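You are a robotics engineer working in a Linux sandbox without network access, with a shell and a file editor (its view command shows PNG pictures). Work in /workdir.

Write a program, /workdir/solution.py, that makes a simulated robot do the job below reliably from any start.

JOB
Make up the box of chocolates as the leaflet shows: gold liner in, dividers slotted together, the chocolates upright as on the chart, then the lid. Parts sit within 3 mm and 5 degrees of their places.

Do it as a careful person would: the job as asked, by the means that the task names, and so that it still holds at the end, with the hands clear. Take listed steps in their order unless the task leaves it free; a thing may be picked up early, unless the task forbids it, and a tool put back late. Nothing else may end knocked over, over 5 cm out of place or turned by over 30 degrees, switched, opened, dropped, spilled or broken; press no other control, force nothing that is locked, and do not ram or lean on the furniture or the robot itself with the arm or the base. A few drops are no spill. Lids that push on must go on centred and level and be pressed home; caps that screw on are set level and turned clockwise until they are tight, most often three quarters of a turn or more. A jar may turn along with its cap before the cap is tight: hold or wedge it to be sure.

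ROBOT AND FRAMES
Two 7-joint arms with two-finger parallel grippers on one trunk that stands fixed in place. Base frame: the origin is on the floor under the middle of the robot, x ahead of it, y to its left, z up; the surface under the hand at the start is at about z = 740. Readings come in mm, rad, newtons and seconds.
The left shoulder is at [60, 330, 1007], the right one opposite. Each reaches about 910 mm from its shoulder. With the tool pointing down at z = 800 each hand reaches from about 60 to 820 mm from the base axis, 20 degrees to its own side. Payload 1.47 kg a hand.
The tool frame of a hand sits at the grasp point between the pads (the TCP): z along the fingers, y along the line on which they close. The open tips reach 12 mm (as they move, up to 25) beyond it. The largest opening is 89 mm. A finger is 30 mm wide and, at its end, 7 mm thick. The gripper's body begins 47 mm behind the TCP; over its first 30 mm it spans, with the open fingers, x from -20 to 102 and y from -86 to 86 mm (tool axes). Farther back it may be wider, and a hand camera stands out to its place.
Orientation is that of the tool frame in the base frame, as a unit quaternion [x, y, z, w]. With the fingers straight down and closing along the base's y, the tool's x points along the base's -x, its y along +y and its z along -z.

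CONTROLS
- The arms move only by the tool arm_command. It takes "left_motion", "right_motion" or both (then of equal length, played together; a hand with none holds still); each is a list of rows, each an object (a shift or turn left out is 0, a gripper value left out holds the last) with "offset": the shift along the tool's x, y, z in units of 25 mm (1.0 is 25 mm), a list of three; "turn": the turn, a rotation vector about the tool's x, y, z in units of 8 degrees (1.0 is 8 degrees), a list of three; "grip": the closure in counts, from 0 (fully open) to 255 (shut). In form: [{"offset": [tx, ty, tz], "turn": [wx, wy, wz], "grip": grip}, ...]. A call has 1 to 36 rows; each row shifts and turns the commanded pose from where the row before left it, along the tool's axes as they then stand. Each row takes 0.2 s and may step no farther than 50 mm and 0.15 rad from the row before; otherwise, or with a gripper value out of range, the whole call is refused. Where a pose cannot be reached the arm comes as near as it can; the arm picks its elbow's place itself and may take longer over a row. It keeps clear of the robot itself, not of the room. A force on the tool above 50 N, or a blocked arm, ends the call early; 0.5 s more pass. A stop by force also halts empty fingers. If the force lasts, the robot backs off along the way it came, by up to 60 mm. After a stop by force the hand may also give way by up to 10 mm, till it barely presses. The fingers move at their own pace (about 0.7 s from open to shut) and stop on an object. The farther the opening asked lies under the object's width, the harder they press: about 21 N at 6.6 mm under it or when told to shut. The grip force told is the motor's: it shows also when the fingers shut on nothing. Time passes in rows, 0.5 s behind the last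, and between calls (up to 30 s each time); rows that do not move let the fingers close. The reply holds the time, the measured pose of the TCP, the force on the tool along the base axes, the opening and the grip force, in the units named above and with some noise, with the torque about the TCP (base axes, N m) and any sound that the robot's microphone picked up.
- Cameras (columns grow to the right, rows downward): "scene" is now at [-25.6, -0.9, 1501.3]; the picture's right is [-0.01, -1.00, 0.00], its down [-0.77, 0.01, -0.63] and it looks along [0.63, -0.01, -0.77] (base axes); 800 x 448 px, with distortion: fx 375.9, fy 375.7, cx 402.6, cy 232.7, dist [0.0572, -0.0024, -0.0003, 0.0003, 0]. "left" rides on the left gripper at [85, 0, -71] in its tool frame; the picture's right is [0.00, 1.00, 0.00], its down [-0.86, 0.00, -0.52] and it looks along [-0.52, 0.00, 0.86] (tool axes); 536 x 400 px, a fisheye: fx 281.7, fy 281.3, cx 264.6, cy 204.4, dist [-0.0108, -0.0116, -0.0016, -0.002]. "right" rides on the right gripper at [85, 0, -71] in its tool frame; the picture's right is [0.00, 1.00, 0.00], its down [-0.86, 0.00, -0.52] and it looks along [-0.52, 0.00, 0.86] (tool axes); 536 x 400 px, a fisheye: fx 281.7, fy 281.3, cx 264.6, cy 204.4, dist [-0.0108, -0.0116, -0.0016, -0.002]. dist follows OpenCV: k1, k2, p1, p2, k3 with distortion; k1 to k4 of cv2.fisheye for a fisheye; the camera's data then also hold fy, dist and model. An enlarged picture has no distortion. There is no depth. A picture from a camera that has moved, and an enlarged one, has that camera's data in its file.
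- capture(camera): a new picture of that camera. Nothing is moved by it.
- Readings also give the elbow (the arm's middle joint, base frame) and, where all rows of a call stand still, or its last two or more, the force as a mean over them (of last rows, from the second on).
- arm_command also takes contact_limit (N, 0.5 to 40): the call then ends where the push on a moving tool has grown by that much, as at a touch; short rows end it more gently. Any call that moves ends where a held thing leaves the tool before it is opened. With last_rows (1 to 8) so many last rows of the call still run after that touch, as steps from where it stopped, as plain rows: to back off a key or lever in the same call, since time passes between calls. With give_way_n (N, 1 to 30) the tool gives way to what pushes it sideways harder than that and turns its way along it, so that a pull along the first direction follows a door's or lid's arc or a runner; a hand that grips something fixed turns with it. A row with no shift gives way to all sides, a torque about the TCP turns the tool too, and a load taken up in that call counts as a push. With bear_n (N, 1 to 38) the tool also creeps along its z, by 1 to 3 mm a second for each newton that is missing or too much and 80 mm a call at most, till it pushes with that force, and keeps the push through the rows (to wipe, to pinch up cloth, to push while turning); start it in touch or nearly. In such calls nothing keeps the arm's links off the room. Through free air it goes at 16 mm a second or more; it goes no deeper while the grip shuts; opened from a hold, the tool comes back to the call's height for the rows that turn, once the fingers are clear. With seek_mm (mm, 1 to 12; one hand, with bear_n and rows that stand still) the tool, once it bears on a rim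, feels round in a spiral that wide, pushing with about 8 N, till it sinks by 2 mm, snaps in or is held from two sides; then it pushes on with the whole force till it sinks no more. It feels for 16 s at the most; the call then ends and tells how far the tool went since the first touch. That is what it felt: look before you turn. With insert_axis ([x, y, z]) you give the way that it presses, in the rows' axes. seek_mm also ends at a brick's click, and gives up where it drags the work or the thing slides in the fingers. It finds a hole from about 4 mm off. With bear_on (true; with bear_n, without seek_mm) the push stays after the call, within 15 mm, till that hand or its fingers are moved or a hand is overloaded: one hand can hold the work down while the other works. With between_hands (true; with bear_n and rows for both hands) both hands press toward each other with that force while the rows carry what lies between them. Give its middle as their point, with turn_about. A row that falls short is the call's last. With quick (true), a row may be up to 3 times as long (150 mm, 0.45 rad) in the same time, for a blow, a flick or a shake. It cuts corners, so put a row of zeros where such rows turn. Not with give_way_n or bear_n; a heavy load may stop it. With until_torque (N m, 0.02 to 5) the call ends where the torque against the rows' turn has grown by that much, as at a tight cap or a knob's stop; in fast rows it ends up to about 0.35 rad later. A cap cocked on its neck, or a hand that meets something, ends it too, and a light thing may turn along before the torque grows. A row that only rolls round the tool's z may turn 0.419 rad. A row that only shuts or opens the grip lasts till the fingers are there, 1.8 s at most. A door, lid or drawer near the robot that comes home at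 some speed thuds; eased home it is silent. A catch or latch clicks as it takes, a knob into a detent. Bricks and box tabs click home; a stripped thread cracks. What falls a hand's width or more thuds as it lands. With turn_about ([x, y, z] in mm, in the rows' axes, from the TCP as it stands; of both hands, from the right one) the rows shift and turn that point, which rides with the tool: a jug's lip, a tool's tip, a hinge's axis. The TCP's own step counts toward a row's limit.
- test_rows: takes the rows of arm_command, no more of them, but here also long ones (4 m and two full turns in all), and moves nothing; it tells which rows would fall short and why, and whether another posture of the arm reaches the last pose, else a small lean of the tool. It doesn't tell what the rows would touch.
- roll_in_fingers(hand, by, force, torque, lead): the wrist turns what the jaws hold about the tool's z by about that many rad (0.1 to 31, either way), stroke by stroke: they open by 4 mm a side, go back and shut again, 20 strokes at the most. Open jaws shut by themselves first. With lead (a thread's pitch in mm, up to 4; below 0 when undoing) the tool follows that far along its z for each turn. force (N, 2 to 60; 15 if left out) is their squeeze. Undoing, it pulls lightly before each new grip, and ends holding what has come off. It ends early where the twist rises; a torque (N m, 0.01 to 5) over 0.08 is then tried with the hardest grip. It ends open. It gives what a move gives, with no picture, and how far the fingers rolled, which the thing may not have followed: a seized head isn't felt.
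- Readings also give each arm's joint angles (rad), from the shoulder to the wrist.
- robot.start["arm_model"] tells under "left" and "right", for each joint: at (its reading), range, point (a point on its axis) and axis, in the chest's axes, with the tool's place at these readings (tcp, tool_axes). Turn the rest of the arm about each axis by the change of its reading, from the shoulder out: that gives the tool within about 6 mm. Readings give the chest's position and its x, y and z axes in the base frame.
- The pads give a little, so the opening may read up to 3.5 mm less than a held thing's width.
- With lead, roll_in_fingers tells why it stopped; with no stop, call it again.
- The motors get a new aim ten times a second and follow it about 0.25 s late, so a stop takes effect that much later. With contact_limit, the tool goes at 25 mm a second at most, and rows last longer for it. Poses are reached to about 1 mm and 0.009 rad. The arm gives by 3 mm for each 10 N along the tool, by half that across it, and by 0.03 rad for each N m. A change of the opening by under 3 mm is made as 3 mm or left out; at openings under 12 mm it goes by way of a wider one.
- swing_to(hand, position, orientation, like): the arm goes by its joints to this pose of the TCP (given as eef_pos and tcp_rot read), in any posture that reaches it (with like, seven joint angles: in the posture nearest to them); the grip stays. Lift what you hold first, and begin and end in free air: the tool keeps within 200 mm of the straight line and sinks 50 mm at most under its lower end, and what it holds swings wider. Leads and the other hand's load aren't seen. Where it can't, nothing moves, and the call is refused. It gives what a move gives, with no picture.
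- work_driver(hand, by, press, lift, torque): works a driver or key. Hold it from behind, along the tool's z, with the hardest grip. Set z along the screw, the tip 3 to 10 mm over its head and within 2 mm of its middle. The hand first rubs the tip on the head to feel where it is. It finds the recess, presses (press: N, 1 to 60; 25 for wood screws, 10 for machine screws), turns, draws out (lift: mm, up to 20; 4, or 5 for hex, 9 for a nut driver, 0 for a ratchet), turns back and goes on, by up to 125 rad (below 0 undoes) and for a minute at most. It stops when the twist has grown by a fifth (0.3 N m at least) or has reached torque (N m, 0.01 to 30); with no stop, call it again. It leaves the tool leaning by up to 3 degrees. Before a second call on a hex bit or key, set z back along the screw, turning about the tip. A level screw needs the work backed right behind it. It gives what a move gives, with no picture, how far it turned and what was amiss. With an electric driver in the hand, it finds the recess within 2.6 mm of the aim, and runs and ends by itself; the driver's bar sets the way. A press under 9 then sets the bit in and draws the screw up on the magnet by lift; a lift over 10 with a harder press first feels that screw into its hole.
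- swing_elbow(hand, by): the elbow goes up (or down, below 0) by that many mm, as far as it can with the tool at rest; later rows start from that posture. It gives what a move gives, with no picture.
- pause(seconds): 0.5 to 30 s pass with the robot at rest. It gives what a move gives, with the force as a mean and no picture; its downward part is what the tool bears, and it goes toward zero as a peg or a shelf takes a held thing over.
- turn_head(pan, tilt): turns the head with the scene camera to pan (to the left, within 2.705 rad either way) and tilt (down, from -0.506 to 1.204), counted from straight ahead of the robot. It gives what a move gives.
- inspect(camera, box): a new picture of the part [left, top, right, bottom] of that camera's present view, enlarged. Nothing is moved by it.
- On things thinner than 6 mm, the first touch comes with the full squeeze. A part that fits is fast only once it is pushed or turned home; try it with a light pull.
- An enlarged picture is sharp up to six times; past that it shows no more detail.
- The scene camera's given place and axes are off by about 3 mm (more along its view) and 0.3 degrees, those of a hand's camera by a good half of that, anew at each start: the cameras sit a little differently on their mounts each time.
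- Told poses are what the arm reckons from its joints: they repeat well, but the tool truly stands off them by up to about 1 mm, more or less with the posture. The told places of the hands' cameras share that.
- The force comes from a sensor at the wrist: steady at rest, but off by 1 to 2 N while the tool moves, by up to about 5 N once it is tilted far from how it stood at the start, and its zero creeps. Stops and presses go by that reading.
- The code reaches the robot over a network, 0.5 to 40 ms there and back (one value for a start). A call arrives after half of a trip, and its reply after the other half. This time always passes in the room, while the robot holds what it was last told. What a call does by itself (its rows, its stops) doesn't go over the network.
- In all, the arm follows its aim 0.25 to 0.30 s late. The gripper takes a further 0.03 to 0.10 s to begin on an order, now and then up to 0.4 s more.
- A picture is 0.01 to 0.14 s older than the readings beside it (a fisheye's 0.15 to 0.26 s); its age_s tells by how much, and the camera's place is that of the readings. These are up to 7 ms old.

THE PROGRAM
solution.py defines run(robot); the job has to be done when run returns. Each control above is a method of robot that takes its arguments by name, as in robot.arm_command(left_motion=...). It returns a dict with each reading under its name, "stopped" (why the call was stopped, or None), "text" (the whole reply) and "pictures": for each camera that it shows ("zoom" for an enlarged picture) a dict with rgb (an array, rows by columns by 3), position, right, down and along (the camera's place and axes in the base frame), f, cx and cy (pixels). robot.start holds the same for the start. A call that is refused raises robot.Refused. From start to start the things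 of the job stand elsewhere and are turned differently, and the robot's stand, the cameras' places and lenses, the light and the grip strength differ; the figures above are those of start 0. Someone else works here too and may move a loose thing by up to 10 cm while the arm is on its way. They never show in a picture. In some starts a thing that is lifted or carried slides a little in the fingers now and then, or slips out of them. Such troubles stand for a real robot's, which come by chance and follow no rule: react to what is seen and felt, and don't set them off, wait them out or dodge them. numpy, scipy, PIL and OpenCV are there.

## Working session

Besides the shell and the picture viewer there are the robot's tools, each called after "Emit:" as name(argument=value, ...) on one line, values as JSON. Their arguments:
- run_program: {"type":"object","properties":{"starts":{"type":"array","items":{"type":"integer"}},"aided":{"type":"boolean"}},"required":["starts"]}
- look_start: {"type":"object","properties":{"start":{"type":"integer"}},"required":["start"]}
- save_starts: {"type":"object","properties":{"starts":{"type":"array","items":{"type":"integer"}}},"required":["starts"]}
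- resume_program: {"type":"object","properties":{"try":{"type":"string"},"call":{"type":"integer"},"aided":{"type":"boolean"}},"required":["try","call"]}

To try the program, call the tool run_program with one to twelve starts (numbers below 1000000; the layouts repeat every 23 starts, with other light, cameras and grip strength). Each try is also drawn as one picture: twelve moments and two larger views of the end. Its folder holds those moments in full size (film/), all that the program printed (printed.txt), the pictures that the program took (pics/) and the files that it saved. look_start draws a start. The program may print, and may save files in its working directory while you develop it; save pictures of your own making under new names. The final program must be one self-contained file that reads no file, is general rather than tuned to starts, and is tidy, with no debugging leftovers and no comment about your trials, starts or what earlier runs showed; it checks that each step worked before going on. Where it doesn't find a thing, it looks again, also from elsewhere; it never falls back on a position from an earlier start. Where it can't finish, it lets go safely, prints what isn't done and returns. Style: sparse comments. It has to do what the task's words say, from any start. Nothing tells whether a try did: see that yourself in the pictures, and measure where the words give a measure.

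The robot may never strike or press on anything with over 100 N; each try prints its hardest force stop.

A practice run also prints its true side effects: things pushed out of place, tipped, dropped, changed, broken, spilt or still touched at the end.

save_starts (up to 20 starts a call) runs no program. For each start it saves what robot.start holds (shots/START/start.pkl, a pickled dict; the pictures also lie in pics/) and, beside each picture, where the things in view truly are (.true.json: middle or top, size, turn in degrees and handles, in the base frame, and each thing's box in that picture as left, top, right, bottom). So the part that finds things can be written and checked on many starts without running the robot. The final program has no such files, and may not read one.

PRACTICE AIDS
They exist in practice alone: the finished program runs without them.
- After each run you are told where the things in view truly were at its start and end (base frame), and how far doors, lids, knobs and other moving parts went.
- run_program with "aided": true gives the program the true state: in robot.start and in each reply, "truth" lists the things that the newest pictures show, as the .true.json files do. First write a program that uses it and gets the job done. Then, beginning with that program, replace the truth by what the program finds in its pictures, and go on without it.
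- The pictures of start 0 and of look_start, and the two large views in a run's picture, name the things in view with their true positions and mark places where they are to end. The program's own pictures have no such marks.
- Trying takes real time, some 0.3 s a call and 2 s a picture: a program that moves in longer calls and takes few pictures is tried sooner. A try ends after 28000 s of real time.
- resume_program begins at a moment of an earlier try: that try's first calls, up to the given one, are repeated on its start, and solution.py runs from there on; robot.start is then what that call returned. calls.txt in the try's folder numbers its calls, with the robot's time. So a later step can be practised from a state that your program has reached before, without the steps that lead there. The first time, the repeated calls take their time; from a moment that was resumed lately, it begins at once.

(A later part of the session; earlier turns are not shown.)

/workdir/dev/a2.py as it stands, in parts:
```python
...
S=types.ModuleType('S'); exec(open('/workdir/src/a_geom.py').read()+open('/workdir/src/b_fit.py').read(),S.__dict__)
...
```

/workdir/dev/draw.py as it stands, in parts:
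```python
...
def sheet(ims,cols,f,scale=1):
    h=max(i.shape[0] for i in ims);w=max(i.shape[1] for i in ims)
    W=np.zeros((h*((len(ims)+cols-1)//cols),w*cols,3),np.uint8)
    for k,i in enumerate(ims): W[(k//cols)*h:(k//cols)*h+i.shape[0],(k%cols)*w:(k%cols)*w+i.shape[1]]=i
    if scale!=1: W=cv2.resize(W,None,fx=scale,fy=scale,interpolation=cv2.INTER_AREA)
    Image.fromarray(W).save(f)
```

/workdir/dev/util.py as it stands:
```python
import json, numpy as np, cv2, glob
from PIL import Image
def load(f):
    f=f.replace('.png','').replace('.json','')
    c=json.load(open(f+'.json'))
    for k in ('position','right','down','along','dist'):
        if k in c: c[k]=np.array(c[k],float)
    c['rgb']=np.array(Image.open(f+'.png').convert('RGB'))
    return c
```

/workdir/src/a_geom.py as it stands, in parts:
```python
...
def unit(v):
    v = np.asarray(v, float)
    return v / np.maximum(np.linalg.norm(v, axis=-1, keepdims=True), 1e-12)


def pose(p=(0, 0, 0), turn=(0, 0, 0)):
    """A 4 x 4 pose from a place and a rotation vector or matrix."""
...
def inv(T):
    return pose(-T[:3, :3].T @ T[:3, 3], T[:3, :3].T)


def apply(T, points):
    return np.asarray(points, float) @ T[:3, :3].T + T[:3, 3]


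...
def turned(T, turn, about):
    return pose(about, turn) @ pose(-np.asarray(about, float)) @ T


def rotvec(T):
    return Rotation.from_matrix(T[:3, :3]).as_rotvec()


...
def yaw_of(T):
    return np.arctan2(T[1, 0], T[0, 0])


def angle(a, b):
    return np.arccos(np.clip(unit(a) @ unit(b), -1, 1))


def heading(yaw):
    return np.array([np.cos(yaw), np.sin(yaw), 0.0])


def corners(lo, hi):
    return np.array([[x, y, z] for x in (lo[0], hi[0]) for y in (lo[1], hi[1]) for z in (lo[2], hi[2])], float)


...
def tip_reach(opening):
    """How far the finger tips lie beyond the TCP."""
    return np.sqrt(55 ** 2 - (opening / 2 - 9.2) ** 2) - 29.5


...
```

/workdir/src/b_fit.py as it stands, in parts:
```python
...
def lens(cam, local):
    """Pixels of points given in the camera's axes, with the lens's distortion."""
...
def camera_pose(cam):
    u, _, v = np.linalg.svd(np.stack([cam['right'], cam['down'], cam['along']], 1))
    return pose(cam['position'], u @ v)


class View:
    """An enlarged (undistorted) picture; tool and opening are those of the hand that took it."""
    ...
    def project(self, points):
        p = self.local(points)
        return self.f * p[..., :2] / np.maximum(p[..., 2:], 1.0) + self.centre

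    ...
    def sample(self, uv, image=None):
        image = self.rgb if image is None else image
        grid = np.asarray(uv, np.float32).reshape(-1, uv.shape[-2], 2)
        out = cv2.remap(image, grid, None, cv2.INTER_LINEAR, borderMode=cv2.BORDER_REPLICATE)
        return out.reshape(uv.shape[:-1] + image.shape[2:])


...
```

View /workdir/dev/m1.png

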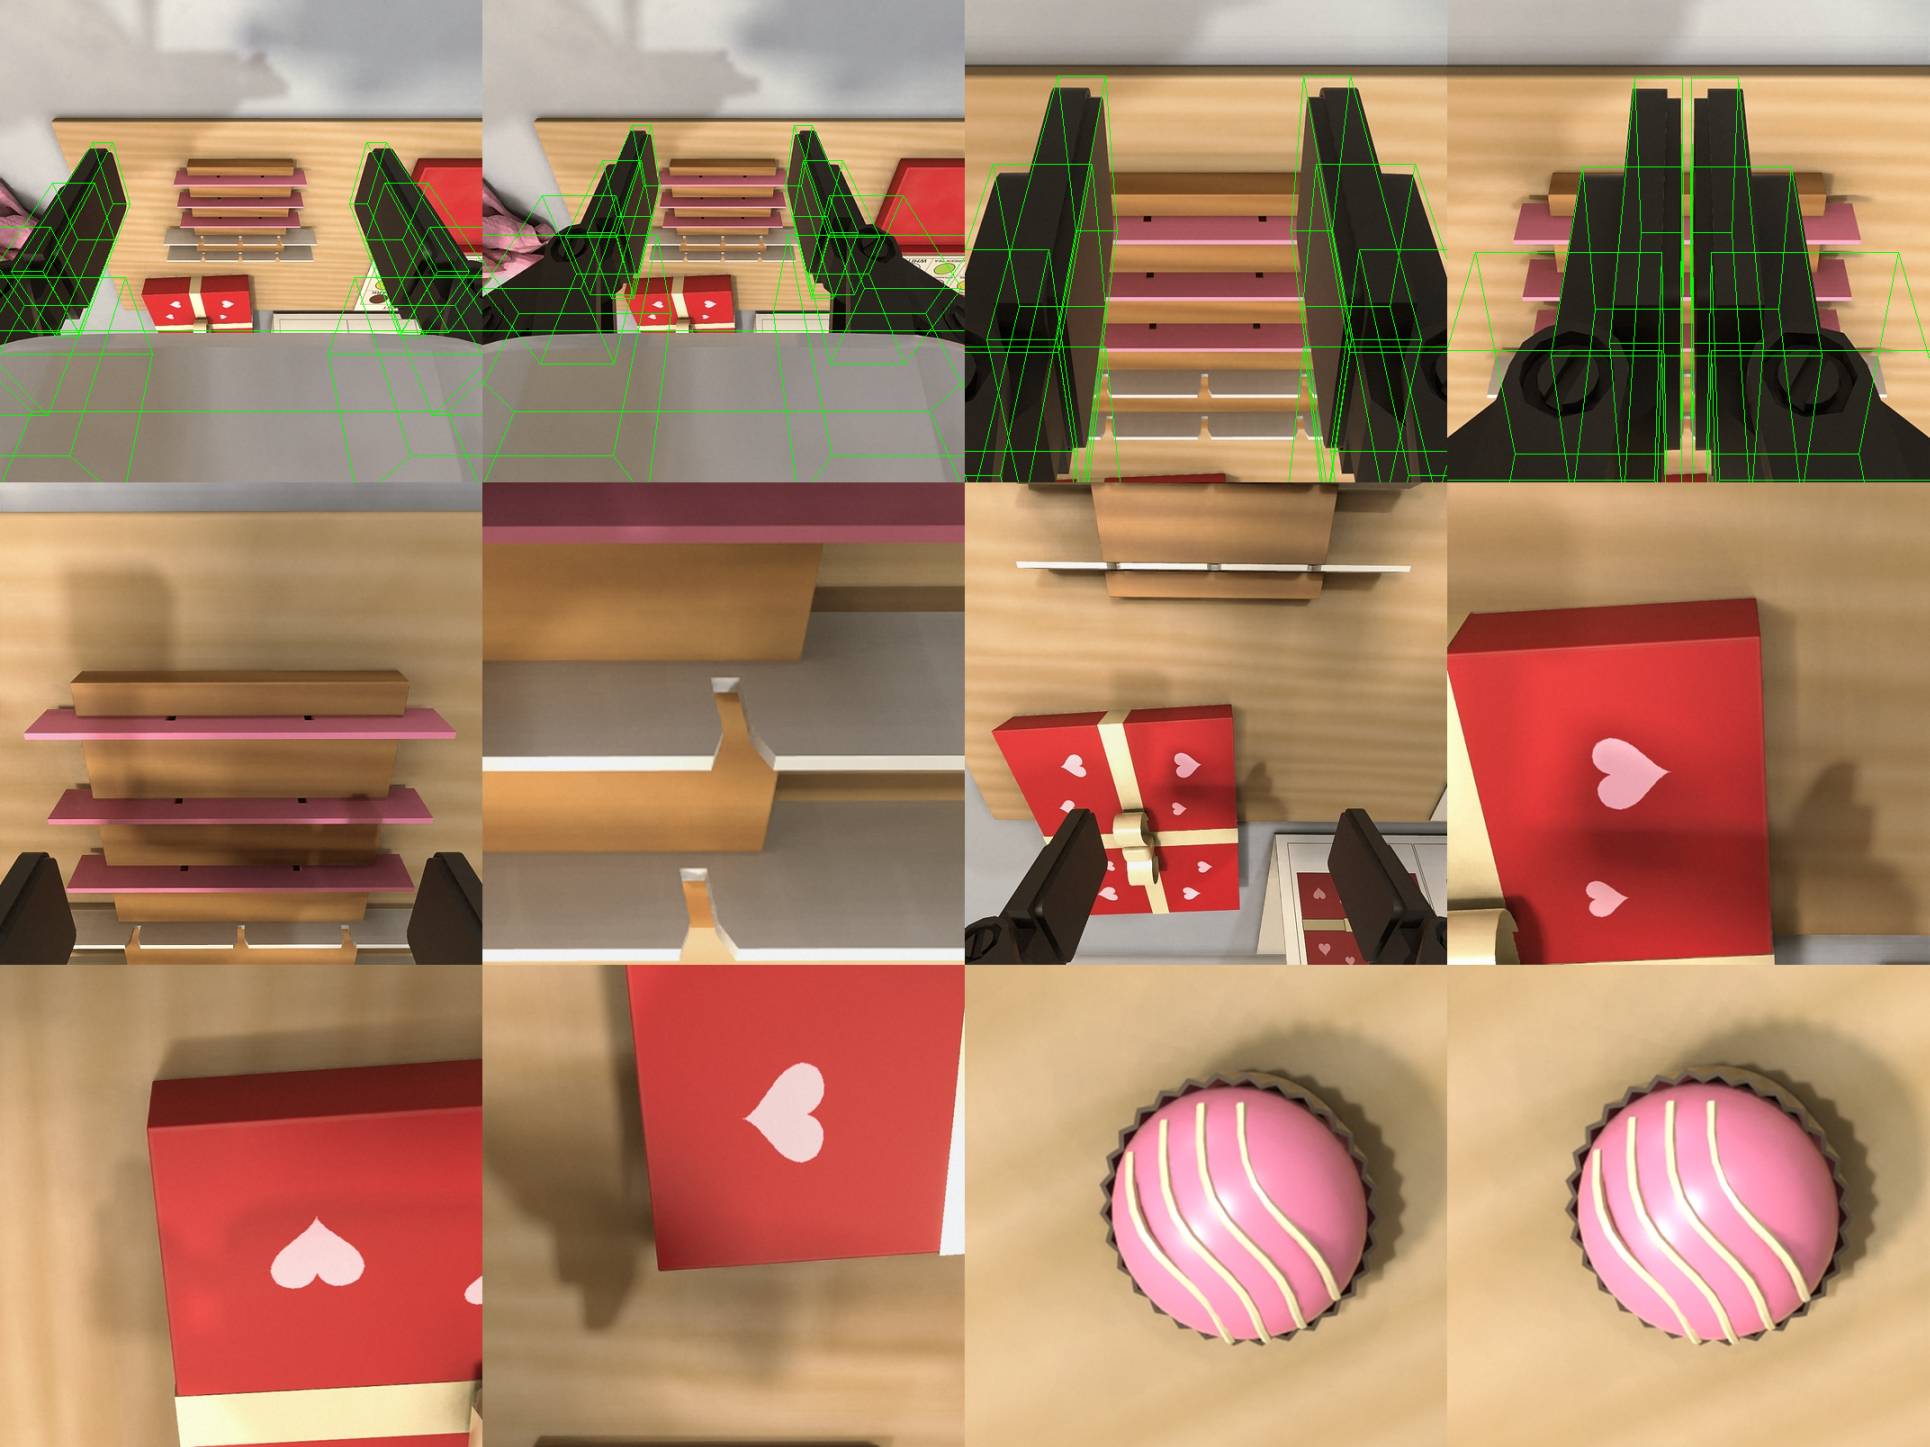

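```bash
cd /workdir; cat > dev/a7.py <<'E'
from a2 import *
import pickle
from scipy.spatial.transform import Rotation as R
for s in range(0,23,3):
    st=pickle.load(open(f'/workdir/shots/{s}/start.pkl','rb'))
    if s==0: print(st.keys(), st['pictures']['left'].keys(), st['arm_model']['left'].keys(), st['arm_model']['left']['point'][0])
    for h in ('left','right'):
        T=S.pose(st[h+'_eef_pos'],R.from_quat(st[h+'_tcp_rot']).as_matrix()); c=st['pictures'][h]
        M=S.inv(T)@S.camera_pose(c); print(s,h,M[:3,3],np.round(M[:3,2]*1000,1),c['f'],c['cx'],c['cy'],c['rgb'].shape, st[h+'_eef_pos'],st[h+'_elbow'])
    print(st['chest position'],st['pictures']['scene']['rgb'].shape, st['pictures']['scene']['position'])
E
cd dev; python3 a7.py; grep -n "^grip" ../runs/006_start3/log.txt
```

```text
dict_keys(['stopped', 'text', 'time_s', 'left_eef_pos', 'left_tcp_rot', 'left_contact_force', 'left_torque', 'left_gripper_width', 'left_finger_force', 'left_joint angles', 'left_elbow', 'right_eef_pos', 'right_tcp_rot', 'right_contact_force', 'right_torque', 'right_gripper_width', 'right_finger_force', 'right_joint angles', 'right_elbow', 'chest position', 'chest axes', 'head pan, tilt', 'pictures', 'arm_model']) dict_keys(['position', 'right', 'down', 'along', 'f', 'cx', 'cy', 'fy', 'dist', 'model', 'age_s', 'rgb']) dict_keys(['at', 'range', 'point', 'axis', 'slides', 'tcp', 'tool_axes']) [60.0, 330.0, 0.0]
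0 left [ 85.3  -0.1 -70.7] [-516.3   -0.   856.4] 281.7 264.6 204.4 (400, 536, 3) [411.4, 211.5, 1092.5] [51.8, 435.1, 1286.1]
0 right [ 84.5    0.37 -72.1 ] [-516.6   -0.1  856.2] 281.7 264.6 204.4 (400, 536, 3) [452.1, -98.5, 997.6] [89.0, -312.9, 1303.2]
[-0.1, 0.1, 1007.2] (448, 800, 3) [ -25.6   -0.9 1501.3]
3 left [ 84.72  -0.06 -70.64] [-515.7   -0.4  856.8] 281.7 264.6 204.4 (400, 536, 3) [449.1, 114.6, 987.9] [79.9, 317.1, 1304.1]
3 right [ 85.26  -0.6  -71.97] [-516.    -0.3  856.6] 281.7 264.6 204.4 (400, 536, 3) [430.4, -170.7, 1016.7] [87.9, -426.1, 1287.1]
[0.2, -0.1, 1007.0] (448, 800, 3) [ -28.3   -4.5 1497.7]
6 left [ 84.14   0.2  -70.43] [-518.     2.2  855.4] 281.7 264.6 204.4 (400, 536, 3) [432.0, 299.7, 1006.0] [42.2, 471.8, 1268.0]
6 right [ 86.   -0.4 -72.5] [-517.4    1.8  855.7] 281.7 264.6 204.4 (400, 536, 3) [452.3, -98.9, 1054.7] [83.0, -314.0, 1302.8]
[-0.2, 0.1, 1006.9] (448, 800, 3) [ -26.3    5.7 1500.6]
9 left [ 85.4   0.7 -70.7] [-516.7    1.2  856.2] 281.7 264.6 204.4 (400, 536, 3) [425.4, 285.1, 1002.4] [10.9, 376.9, 1296.9]
9 right [ 84.5  -0.5 -72.7] [-516.5    2.1  856.3] 281.7 264.6 204.4 (400, 536, 3) [392.8, -553.0, 1071.5] [55.9, -291.2, 1301.9]
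[0.2, -0.1, 1007.0] (448, 800, 3) [ -25.1    6.8 1502.4]
12 left [ 84.76  -0.33 -70.87] [-517.    -2.1  856. ] 281.7 264.6 204.4 (400, 536, 3) [479.3, 236.5, 985.2] [112.1, 450.0, 1274.0]
12 right [ 85.76   0.3  -72.47] [-517.7   -1.1  855.6] 281.7 264.6 204.4 (400, 536, 3) [433.5, -162.5, 1052.4] [93.0, -421.0, 1288.0]
[-0.1, 0.0, 1006.9] (448, 800, 3) [ -28.     6.3 1498.3]
15 left [ 85.74  -0.2  -70.33] [-519.1   -1.6  854.7] 281.7 264.6 204.4 (400, 536, 3) [439.9, 302.8, 993.8] [32.9, 419.0, 1290.0]
15 right [ 84.2    0.24 -72.  ] [-518.5   -1.9  855.1] 281.7 264.6 204.4 (400, 536, 3) [383.8, -73.8, 1075.9] [50.0, -338.9, 1304.1]
[-0.1, 0.1, 1007.1] (448, 800, 3) [ -27.9    7.1 1498.6]
18 left [ 85.04   0.6  -70.53] [-517.6    0.2  855.6] 281.7 264.6 204.4 (400, 536, 3) [368.4, 279.6, 1091.3] [-8.0, 463.8, 1264.0]
18 right [ 85.3   -0.57 -72.2 ] [-517.7   -0.3  855.5] 281.7 264.6 204.4 (400, 536, 3) [478.8, -125.3, 1032.2] [95.0, -312.0, 1302.2]
[-0.1, -0.0, 1006.8] (448, 800, 3) [ -27.6    1.8 1498.5]
21 left [ 85.7    0.47 -70.6 ] [-516.2    0.6  856.4] 281.7 264.6 204.4 (400, 536, 3) [573.4, 251.2, 990.8] [190.8, 441.1, 1249.9]
21 right [ 84.35   0.   -72.63] [-516.7    2.2  856.2] 281.7 264.6 204.4 (400, 536, 3) [437.2, -150.9, 1043.7] [92.1, -401.9, 1294.0]
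[0.2, -0.1, 1007.0] (448, 800, 3) [ -24.7    2.6 1502.6]
3:grip right 0 88.8 0.0 4.9
4:grip right 100 54.0 0.0 6.0
5:grip right 170 30.0 0.1 7.2
6:grip right 215 14.0 0.1 8.4
7:grip right 250 2.0 0.1 9.6
37:grip right 0 88.8 0.1 33.2
```

```bash
cd /workdir; cat > src/c_arm.py <<'E'


# ---------------------------------------------------------------- arms

def tool_down(p, yaw):
    """Fingers straight down, with the tool's x (the camera's side) along that heading."""
    return pose(p, (yaw + np.pi) * Z) @ DOWN


class Arm:
    def __init__(self, robot, side):
        start = robot.start
        self.robot, self.side, self.sign = robot, side, 1 if side == 'left' else -1
        self.shoulder = (np.array(start['chest position'])
                         + np.array(start['arm_model'][side]['point'][0]) @ np.array(start['chest axes']))
        self.camera = start['pictures'][side]
        self.read(start)
        self.aim = self.tool
        self.mount, self.fix = inv(self.tool) @ camera_pose(self.camera), np.eye(4)

    def read(self, reply):
        self.tool = pose(reply[self.side + '_eef_pos'], Rotation.from_quat(reply[self.side + '_tcp_rot']).as_matrix())
        self.opening = reply[self.side + '_gripper_width']
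        self.squeeze = reply[self.side + '_finger_force']
        self.force = np.array(reply[self.side + '_contact_force'])

    def outward(self, p):
        return np.arctan2(p[1] - self.shoulder[1], p[0] - self.shoulder[0])

    def stretch(self, T):
        """Distance from shoulder to wrist that a tool pose needs; the arm is straight at 649 mm."""
        d = T[:3, 3] - 247 * T[:3, 2] - self.shoulder
        along = d @ T[:3, 2]
        return np.hypot(along, np.linalg.norm(d - along * T[:3, 2]) - 76)

    def split(self, T):
        """Place, lean and twist of a tool pose. The twist is 0 with the camera outward and can't pass +-pi."""
        lean = unit(np.cross(-Z, T[:3, 2])) * angle(-Z, T[:3, 2])
        twist = yaw_of(pose(turn=-lean) @ T) - self.outward(T[:3, 3])
        return np.concatenate([T[:3, 3], lean, [(twist + np.pi) % (2 * np.pi) - np.pi]])

    def join(self, v):
        return turned(tool_down(v[:3], self.outward(v) + v[6]), v[3:6], v[:3])

    def reaches(self, T):
        return 260 < self.stretch(T) < 636 and abs(self.split(T)[6]) < 2.8

    def rows(self, goals, step):
        rows, at = [], self.aim
        for goal in goals:
            a, b = self.split(at), self.split(goal)
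            distance, turn = gap(at, goal)
            direct = turn < 0.5 and distance < 150
            if not direct:
                turn = sum(gap(self.join(a + (b - a) * i / 6), self.join(a + (b - a) * (i + 1) / 6))[1] for i in range(6))
            count = int(max(1, np.ceil(distance / step), np.ceil(turn / 0.125)))
            first, spin = at, rotvec(inv(at) @ goal)
            for share in np.arange(1, count + 1) / count:
                to = self.join(a + (b - a) * share)
                if direct:
                    to = pose(to[:3, 3], (first @ pose(turn=spin * share))[:3, :3])
                change = inv(at) @ to
                rows.append({'offset': (change[:3, 3] / 25).tolist(), 'turn': (np.degrees(rotvec(change)) / 8).tolist()})
                at = to
        return rows

    def go(self, *goals, step=40.0, opening=None, rest=0, **limits):
        """Moves through the goals; returns why the motion was stopped, if it was."""
        rows = self.rows(goals, step) + [{'offset': [0, 0, 0]} for _ in range(rest)]
        if opening is not None:
            rows[0]['grip'] = int(np.clip(round((89.3 - opening) / 0.352), 0, 255))
        stopped = None
        for i in range(0, len(rows), 36):
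            reply = self.robot.arm_command(**{self.side + '_motion': rows[i:i + 36]}, **limits)
            self.read(reply)
            stopped = reply['stopped']
            if stopped:
                break
        self.aim = goals[-1] if goals else self.aim
        distance, turn = gap(self.aim, self.tool)
        if stopped or distance > 1.5 or turn > 0.012:
            self.aim = self.tool
        return stopped

    def grip(self, opening):
        self.go(opening=opening, rest=1)

    def look(self, points):
        """An enlarged picture of these points from where the hand is."""
        uv = lens(self.camera, apply(inv(self.tool @ self.mount), points))
        size = np.array(self.camera['rgb'].shape[1::-1]) - 1
        lo = np.clip(np.floor(uv.min(0)), 0, size - 20)
        hi = np.clip(np.ceil(uv.max(0)), lo + 20, size)
        picture = self.robot.inspect(camera=self.side, box=[int(v) for v in (*lo, *hi)])['pictures']['zoom']
        return View(picture, self.fix, camera_pose(picture) @ inv(self.mount), self.opening)
E
cat > dev/hook.py <<'E'


# ======== dev hooks
import sys, pickle, time
np.set_printoptions(precision=2, suppress=True, linewidth=220)
_read = Arm.read
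def _r(self, reply):
    _read(self, reply); self.reply = reply
Arm.read = _r
VIEWS = []
def keep(name, obj):
    pickle.dump(obj, open(name + '.pkl', 'wb'))
def vdump(v):
    return dict(rgb=v.rgb.astype(np.uint8), f=v.f, centre=v.centre, T=v.T, tool=v.tool, opening=v.opening)
def show(T):
    return '%s %s' % (np.round(T[:3, 3], 2), np.round(np.degrees(rotvec(T)), 2))
E
cat > dev/e8.py <<'E'
def run(robot):
    sys.stdout = open('log.txt', 'w', buffering=1)
    arms = {h: Arm(robot, h) for h in HANDS}
    out = {}
    for h, a in arms.items():
        vs = []
        for w in (89, 30):
            a.grip(w)
            t = tip_reach(a.opening)
            vs.append(vdump(a.look(apply(a.tool, corners((-18, -w/2-10, t-25), (18, w/2+10, t+2))))))
        out[h] = vs
        out[h + 'mount'] = a.mount
        print(a.go(tool_down([300, 520 * a.sign, 1000], a.sign * -2.0)), show(a.tool), a.reply[h + '_joint angles'], a.reply[h + '_elbow'])
    r = robot.turn_head(pan=0.03, tilt=0.9)
    cam = robot.capture(camera='scene')['pictures']['scene']
    tiles = []
    for x in ((270, 640), (600, 1040)):
        for y in ((170, 590), (-190, 230), (-550, -130)):
            uv = lens(cam, apply(inv(camera_pose(cam)), corners((x[0], y[0], 740), (x[1], y[1], 770))))
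            lo, hi = np.maximum(uv.min(0), 0), np.minimum(uv.max(0), [799, 447])
            tiles.append(vdump(View(robot.inspect(camera='scene', box=[int(v) for v in (*lo, *hi)])['pictures']['zoom'])))
    out['tiles'] = tiles
    out['truth'] = robot.capture(camera='scene').get('truth')
    keep('data', out)
    a = arms['right']
    r = robot.test_rows(right_motion=a.rows([tool_down([500, -200, 900], 0.3), tool_down([880, -200, 800], 0.3)], 300))
    print({k: v for k, v in r.items() if k != 'pictures'})
E
cat > mk.sh <<'E'
#!/bin/bash
cd /workdir; cat src/*.py dev/hook.py "$@" > solution.py; python3 -c "import ast;ast.parse(open('solution.py').read())"
E
chmod +x mk.sh; ./mk.sh dev/e8.py
```

```text
(no output)
```

Emit:
run_program(starts=[26], aided=true)

```text
start 26: the program ran to its end; ended at 12 s after 20 calls; force stops 0; side effects: none; picture: runs/011_start26/film.png
truly, at the start (base frame, mm): red box bottom middle [585.0, -70.0, 754.0], turned -90.0 degrees; gold liner middle [737.0, 180.0, 758.0], turned -90.0 degrees; long divider middle [620.0, -330.0, 762.0], turned -90.0 degrees; long divider middle [650.0, -330.0, 762.0], turned -90.0 degrees; short divider middle [530.0, -330.0, 762.0], turned -90.0 degrees; short divider middle [560.0, -330.0, 762.0], turned -90.0 degrees; short divider middle [590.0, -330.0, 762.0], turned -90.0 degrees; raspberry chocolate middle [423.0, 12.0, 753.0], turned 136.0 degrees; white chocolate middle [381.0, 217.0, 750.0], turned -146.0 degrees; green tea chocolate middle [513.0, 155.0, 758.0], turned -133.0 degrees; dark chocolate middle [560.0, 325.0, 758.0], turned -90.0 degrees; gold foil chocolate middle [390.0, 22.0, 750.0], turned -47.0 degrees; strawberry chocolate middle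 [569.0, 177.0, 758.0], turned -4.0 degrees; strawberry chocolate middle [631.0, 293.0, 758.0], turned -100.0 degrees; gold foil chocolate middle [737.0, -116.0, 760.0], turned -93.0 degrees; dark chocolate middle [691.0, 332.0, 758.0], turned 69.0 degrees
truly, at the end (base frame, mm): red box bottom middle [585.0, -70.0, 754.0], turned -90.0 degrees; gold liner middle [737.0, 180.0, 758.0], turned -90.0 degrees; long divider middle [620.0, -330.0, 762.0], turned -90.0 degrees; long divider middle [650.0, -330.0, 762.0], turned -90.0 degrees; short divider middle [530.0, -330.0, 762.0], turned -90.0 degrees; short divider middle [560.0, -330.0, 762.0], turned -90.0 degrees; short divider middle [590.0, -330.0, 762.0], turned -90.0 degrees; raspberry chocolate middle [423.0, 12.0, 753.0], turned 136.0 degrees; white chocolate middle [381.0, 217.0, 750.0], turned -146.0 degrees; green tea chocolate middle [513.0, 155.0, 758.0], turned -133.0 degrees; dark chocolate middle [560.0, 325.0, 758.0], turned -90.0 degrees; gold foil chocolate middle [390.0, 22.0, 750.0], turned -47.0 degrees; strawberry chocolate middle [569.0, 177.0, 758.0], turned -4.0 degrees; strawberry chocolate middle [631.0, 293.0, 758.0], turned -100.0 degrees; gold foil chocolate middle [737.0, -116.0, 760.0], turned -93.0 degrees; dark chocolate middle [691.0, 332.0, 758.0], turned 69.0 degrees
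```

```bash
cd /workdir; cat runs/011_start26/log.txt; cat > dev/lib.py <<'E'
import sys; sys.path.insert(0,'/workdir/dev')
import glob,types,time,pickle,json,os
from util import *; from draw import *
S=types.ModuleType('S'); exec(compile(''.join(open(f).read() for f in sorted(glob.glob('/workdir/src/*.py'))),'S','exec'),S.__dict__)
np.set_printoptions(precision=2,suppress=True,linewidth=220)
def vload(d):
    v=S.View.__new__(S.View); v.__dict__.update(d); v.rgb=d['rgb'].astype(np.float32); v.place=v.T[:3,3]; v.size=np.array(v.rgb.shape[1::-1]); return v
def data(run,name='data'):
    return pickle.load(open(glob.glob(f'/workdir/runs/{run}*/{name}.pkl')[0],'rb'))
def show(T):
    return '%s %s' % (np.round(T[:3, 3], 2), np.round(np.degrees(S.rotvec(T)), 2))
E
cat > dev/a8.py <<'E'
from lib import *
d=data('011')
ims=[]
for h in S.HANDS:
    for v in map(vload,d[h]):
        print(v.f,v.opening,v.size); ims.append(cv2.resize((255*(v.rgb/255)**.5).astype(np.uint8),None,fx=1.7,fy=1.7,interpolation=cv2.INTER_CUBIC))
sheet(ims,2,'m1.png'); print([vload(t).f for t in d['tiles']]); print(d['truth'][:2])
E
cd dev; python3 a8.py
```

```text
None [ 299.9  519.1 1000.6] [-97.13 151.27   0.18] [0.134, -0.761, -0.618, 2.459, -0.422, 1.36, -2.248] [-106.1, 383.0, 1248.9]
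None [ 299.3 -519.9 1000.1] [ 97.17 151.52   0.36] [0.574, -1.068, -0.841, 2.416, -0.71, 1.595, -1.944] [-120.0, -493.0, 1179.0]
{'stopped': None, 'text': 'right hand would fall short: row 16 (row 16: the arm is stretched; short by 115.0 mm and 0.017 rad; no clear posture reaches the last pose from here)', 'right hand would fall short': 'row 16 (row 16: the arm is stretched; short by 115.0 mm and 0.017 rad; no clear posture reaches the last pose from here)', 'truth': [{'name': 'red box bottom', 'centre': [585.0, -70.0, 754.0], 'size': [178.0, 136.0, 13.0], 'yaw': -90.0, 'tilt': 0, 'foot_top_z': [748.0, 761.0]}, {'name': 'gold liner', 'centre': [737.0, 180.0, 758.0], 'size': [170.0, 128.0, 21.0], 'yaw': -90.0, 'tilt': 0, 'foot_top_z': [748.0, 769.0]}, {'name': 'long divider', 'centre': [620.0, -330.0, 762.0], 'size': [165.0, 2.0, 18.0], 'yaw': -90.0, 'tilt': 0, 'foot_top_z': [753.0, 771.0]}, {'name': 'long divider', 'centre': [650.0, -330.0, 762.0], 'size': [165.0, 2.0, 18.0], 'yaw': -90.0, 'tilt': 0, 'foot_top_z': [753.0, 771.0]}, {'name': 'short divider', 'centre': [530.0, -330.0, 762.0], 'size': [123.0, 2.0, 18.0], 'yaw': -90.0, 'tilt': 0, 'foot_top_z': [753.0, 771.0]}, {'name': 'short divider', 'centre': [560.0, -330.0, 762.0], 'size': [123.0, 2.0, 18.0], 'yaw': -90.0, 'tilt': 0, 'foot_top_z': [753.0, 771.0]}, {'name': 'short divider', 'centre': [590.0, -330.0, 762.0], 'size': [123.0, 2.0, 18.0], 'yaw': -90.0, 'tilt': 0, 'foot_top_z': [753.0, 771.0]}, {'name': 'raspberry chocolate', 'centre': [423.0, 12.0, 753.0], 'size': [27.0, 27.0, 21.0], 'yaw': 136.0, 'tilt': 131, 'foot_top_z': [731.0, 774.0]}, {'name': 'white chocolate', 'centre': [381.0, 217.0, 750.0], 'size': [27.0, 27.0, 21.0], 'yaw': -146.0, 'tilt': 0, 'foot_top_z': [740.0, 761.0]}, {'name': 'green tea chocolate',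 'centre': [513.0, 155.0, 758.0], 'size': [27.0, 27.0, 21.0], 'yaw': -133.0, 'tilt': 0, 'foot_top_z': [748.0, 769.0]}, {'name': 'dark chocolate', 'centre': [560.0, 325.0, 758.0], 'size': [27.0, 27.0, 21.0], 'yaw': -90.0, 'tilt': 0, 'foot_top_z': [748.0, 769.0]}, {'name': 'gold foil chocolate', 'centre': [390.0, 22.0, 750.0], 'size': [27.0, 27.0, 21.0], 'yaw': -47.0, 'tilt': 0, 'foot_top_z': [740.0, 761.0]}, {'name': 'strawberry chocolate', 'centre': [569.0, 177.0, 758.0], 'size': [27.0, 27.0, 21.0], 'yaw': -4.0, 'tilt': 0, 'foot_top_z': [748.0, 769.0]}, {'name': 'strawberry chocolate', 'centre': [631.0, 293.0, 758.0], 'size': [27.0, 27.0, 21.0], 'yaw': -100.0, 'tilt': 0, 'foot_top_z': [748.0, 769.0]}, {'name': 'gold foil chocolate', 'centre': [737.0, -116.0, 760.0], 'size': [27.0, 27.0, 21.0], 'yaw': -93.0, 'tilt': 0, 'foot_top_z': [750.0, 771.0]}, {'name': 'dark chocolate', 'centre': [691.0, 332.0, 758.0], 'size': [27.0, 27.0, 21.0], 'yaw': 69.0, 'tilt': 0, 'foot_top_z': [748.0, 769.0]}]}
388.5 88.8 [536 536]
965.6 30.8 [536 536]
392.7 88.8 [536 536]
977.3 30.4 [536 536]
[1162.4, 1143.6, 1119.1, 1503.2, 1503.2, 1488.1]
[{'name': 'red box bottom', 'centre': [585.0, -70.0, 754.0], 'size': [178.0, 136.0, 13.0], 'yaw': -90.0, 'tilt': 0, 'foot_top_z': [748.0, 761.0]}, {'name': 'gold liner', 'centre': [737.0, 180.0, 758.0], 'size': [170.0, 128.0, 21.0], 'yaw': -90.0, 'tilt': 0, 'foot_top_z': [748.0, 769.0]}]
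```

View /workdir/dev/m1.png

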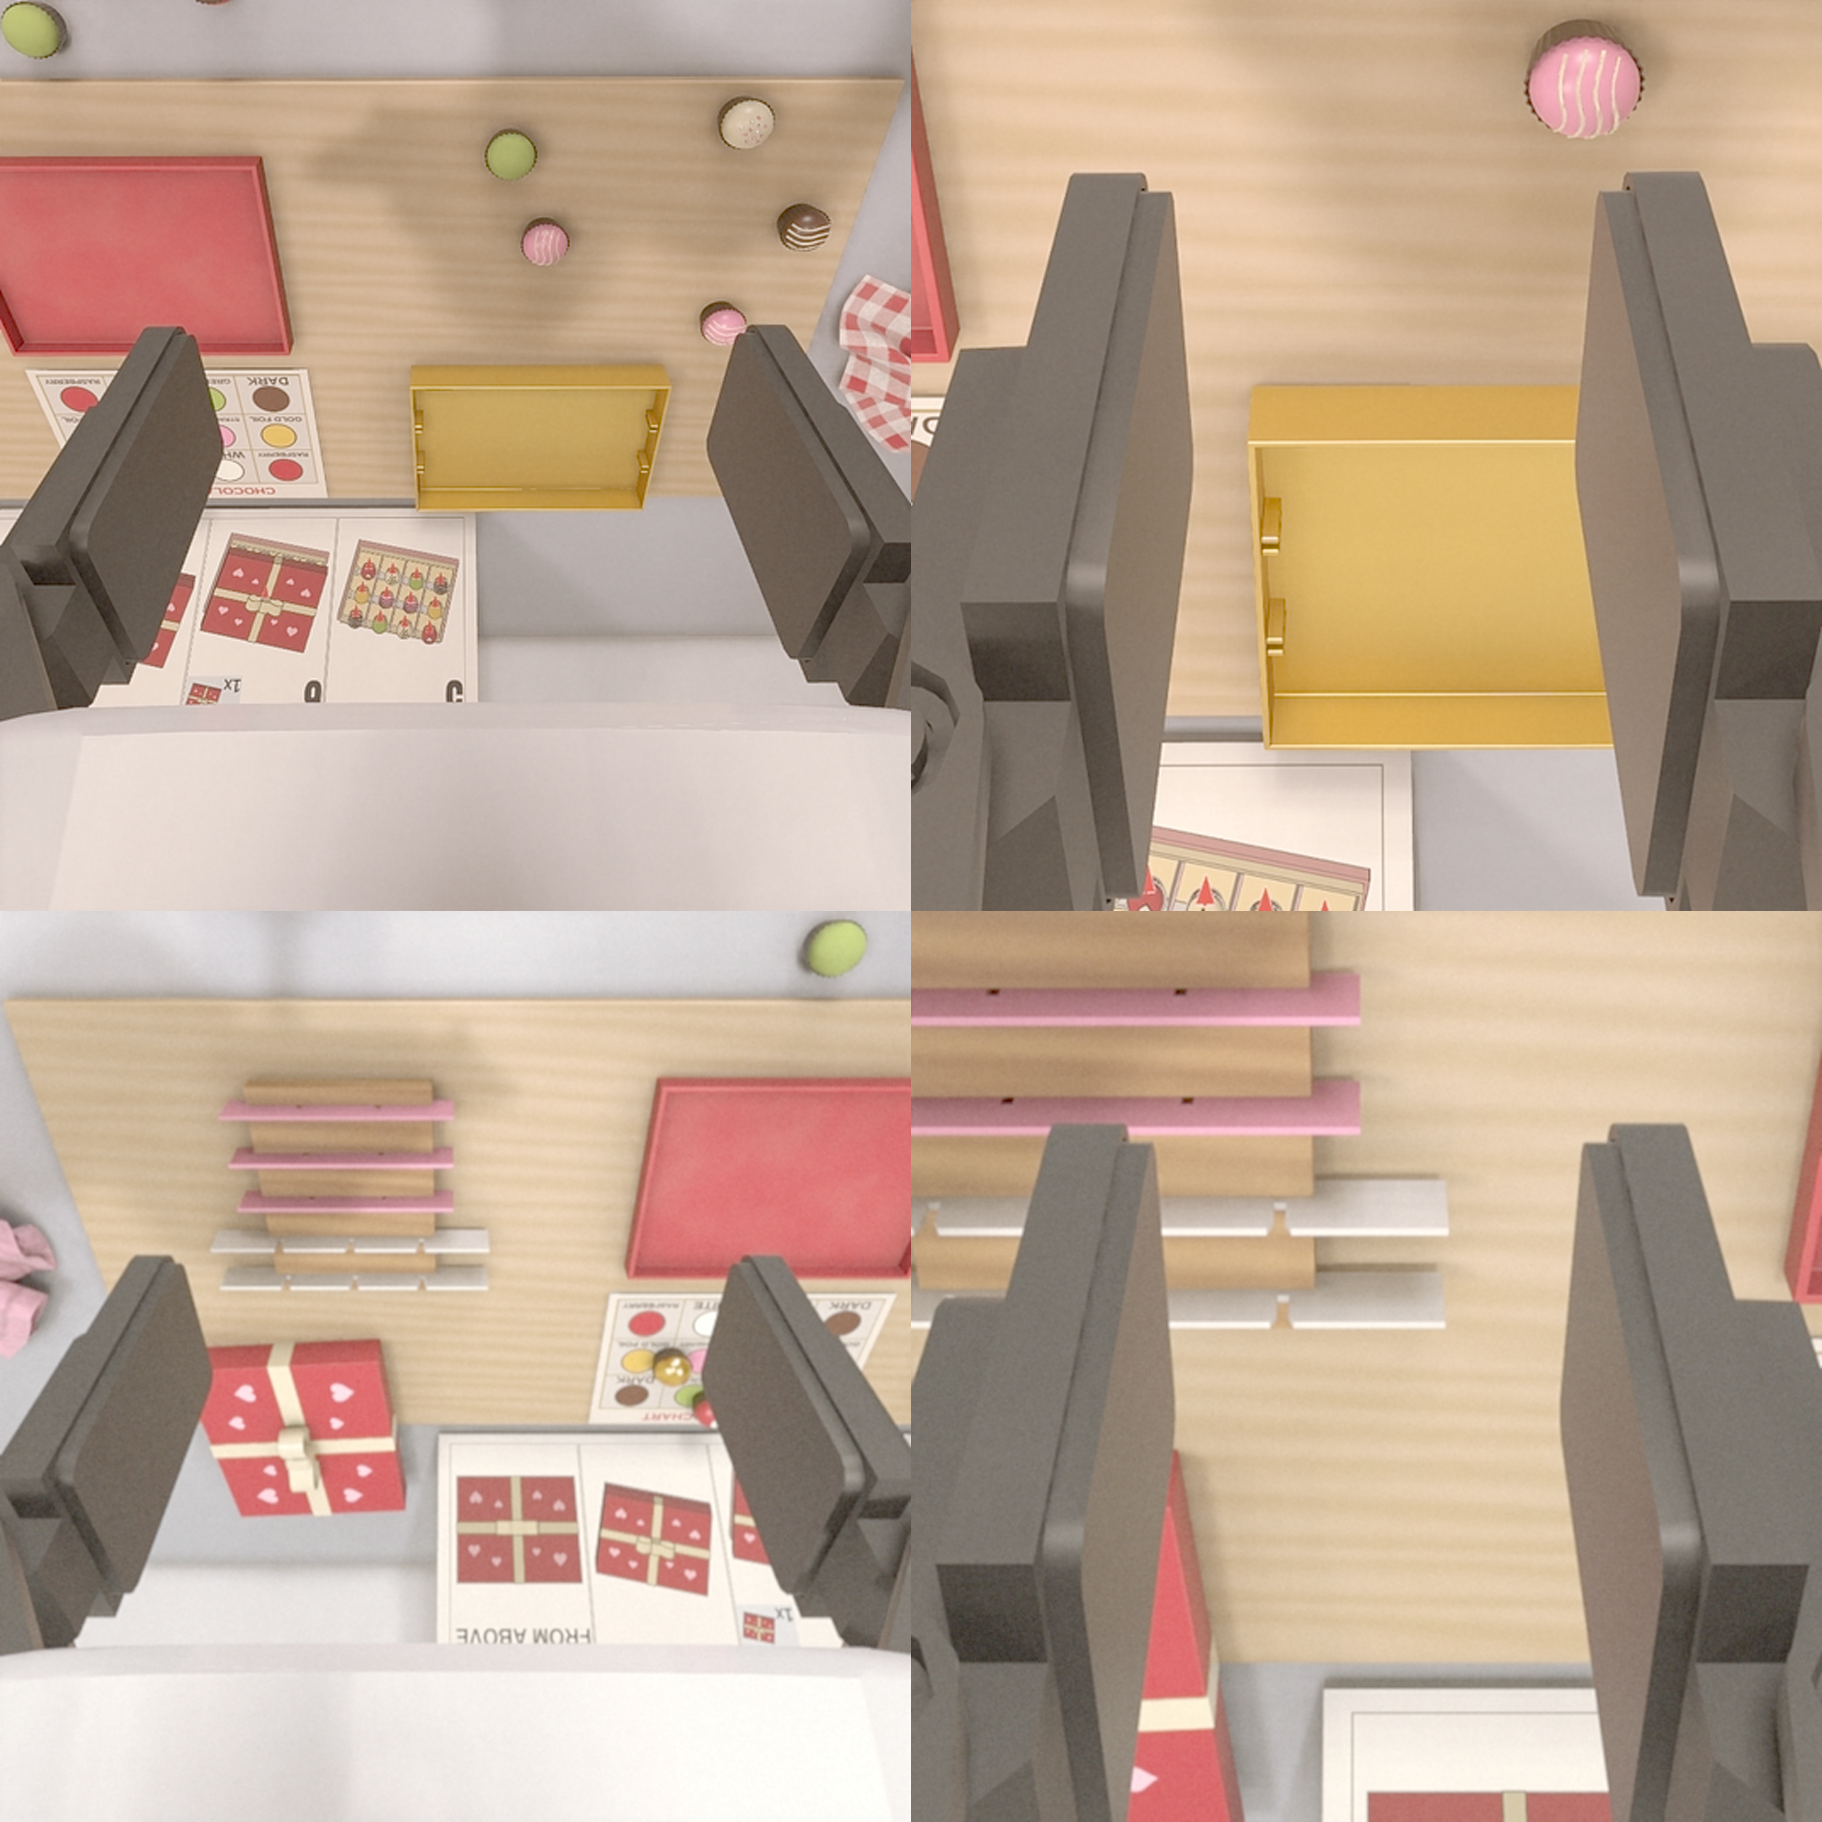

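```bash
cd /workdir/dev; cat > a9.py <<'E'
from lib import *
d=data(sys.argv[1])
tiles=[vload(t) for t in d['tiles']]
xs=np.arange(1050,200,-1.);ys=np.arange(640,-620,-1.)
P=np.stack(np.broadcast_arrays(xs[:,None],ys[None],755.),-1)
out=np.zeros(P.shape);best=np.zeros(P.shape[:2])
for v in tiles:
    uv=v.project(P); m=np.minimum(uv,v.size-1-uv).min(-1); k=m>best
    out[k]=v.sample(uv)[k]; best=np.maximum(best,m)
Image.fromarray(out.astype(np.uint8)).save('m1.png')
E
python3 a9.py 011
```

```text
(no output)
```

View /workdir/dev/m1.png

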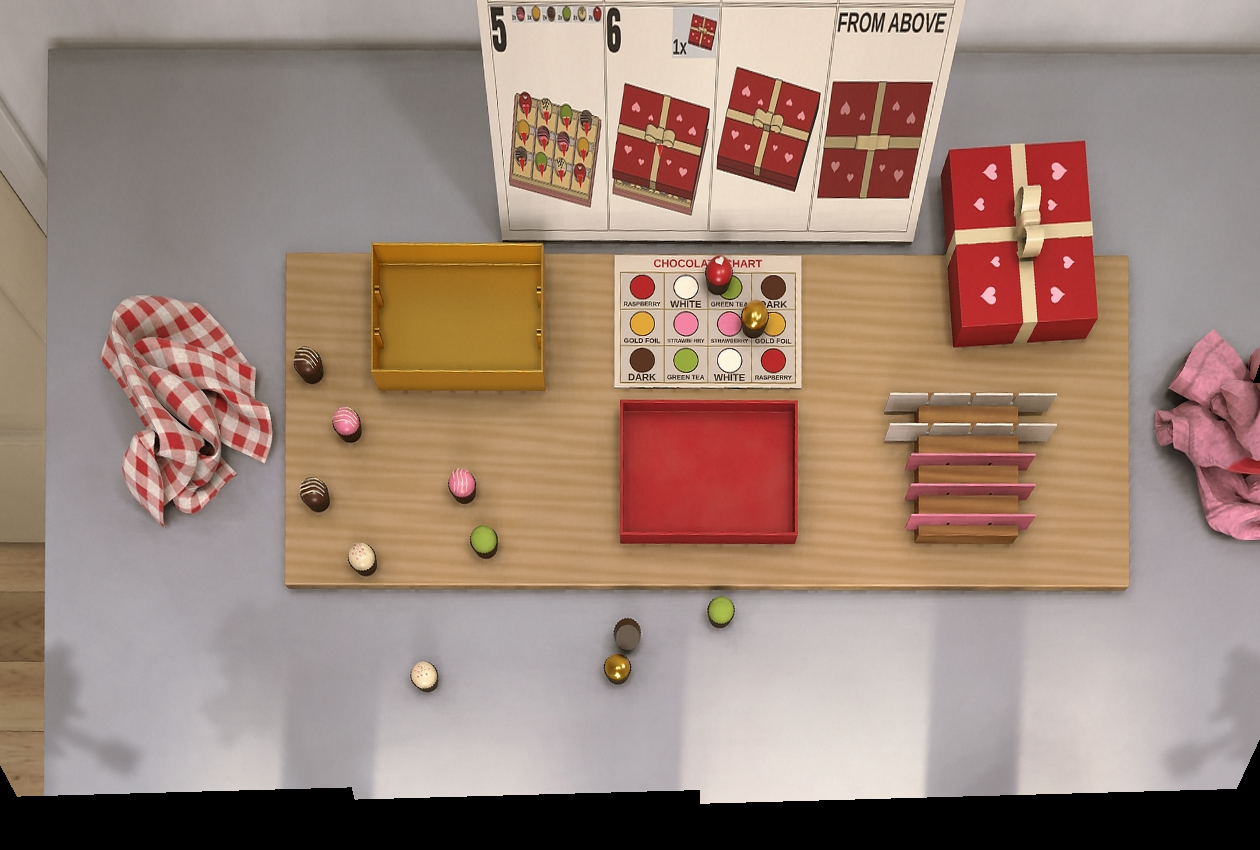

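```bash
cd /workdir; python3 - <<'E'
s=open('dev/e8.py').read()
s=s[:s.index("    a = arms['right']")]
open('dev/e8.py','w').write(s)
E
./mk.sh dev/e8.py
```

```text
(no output)
```

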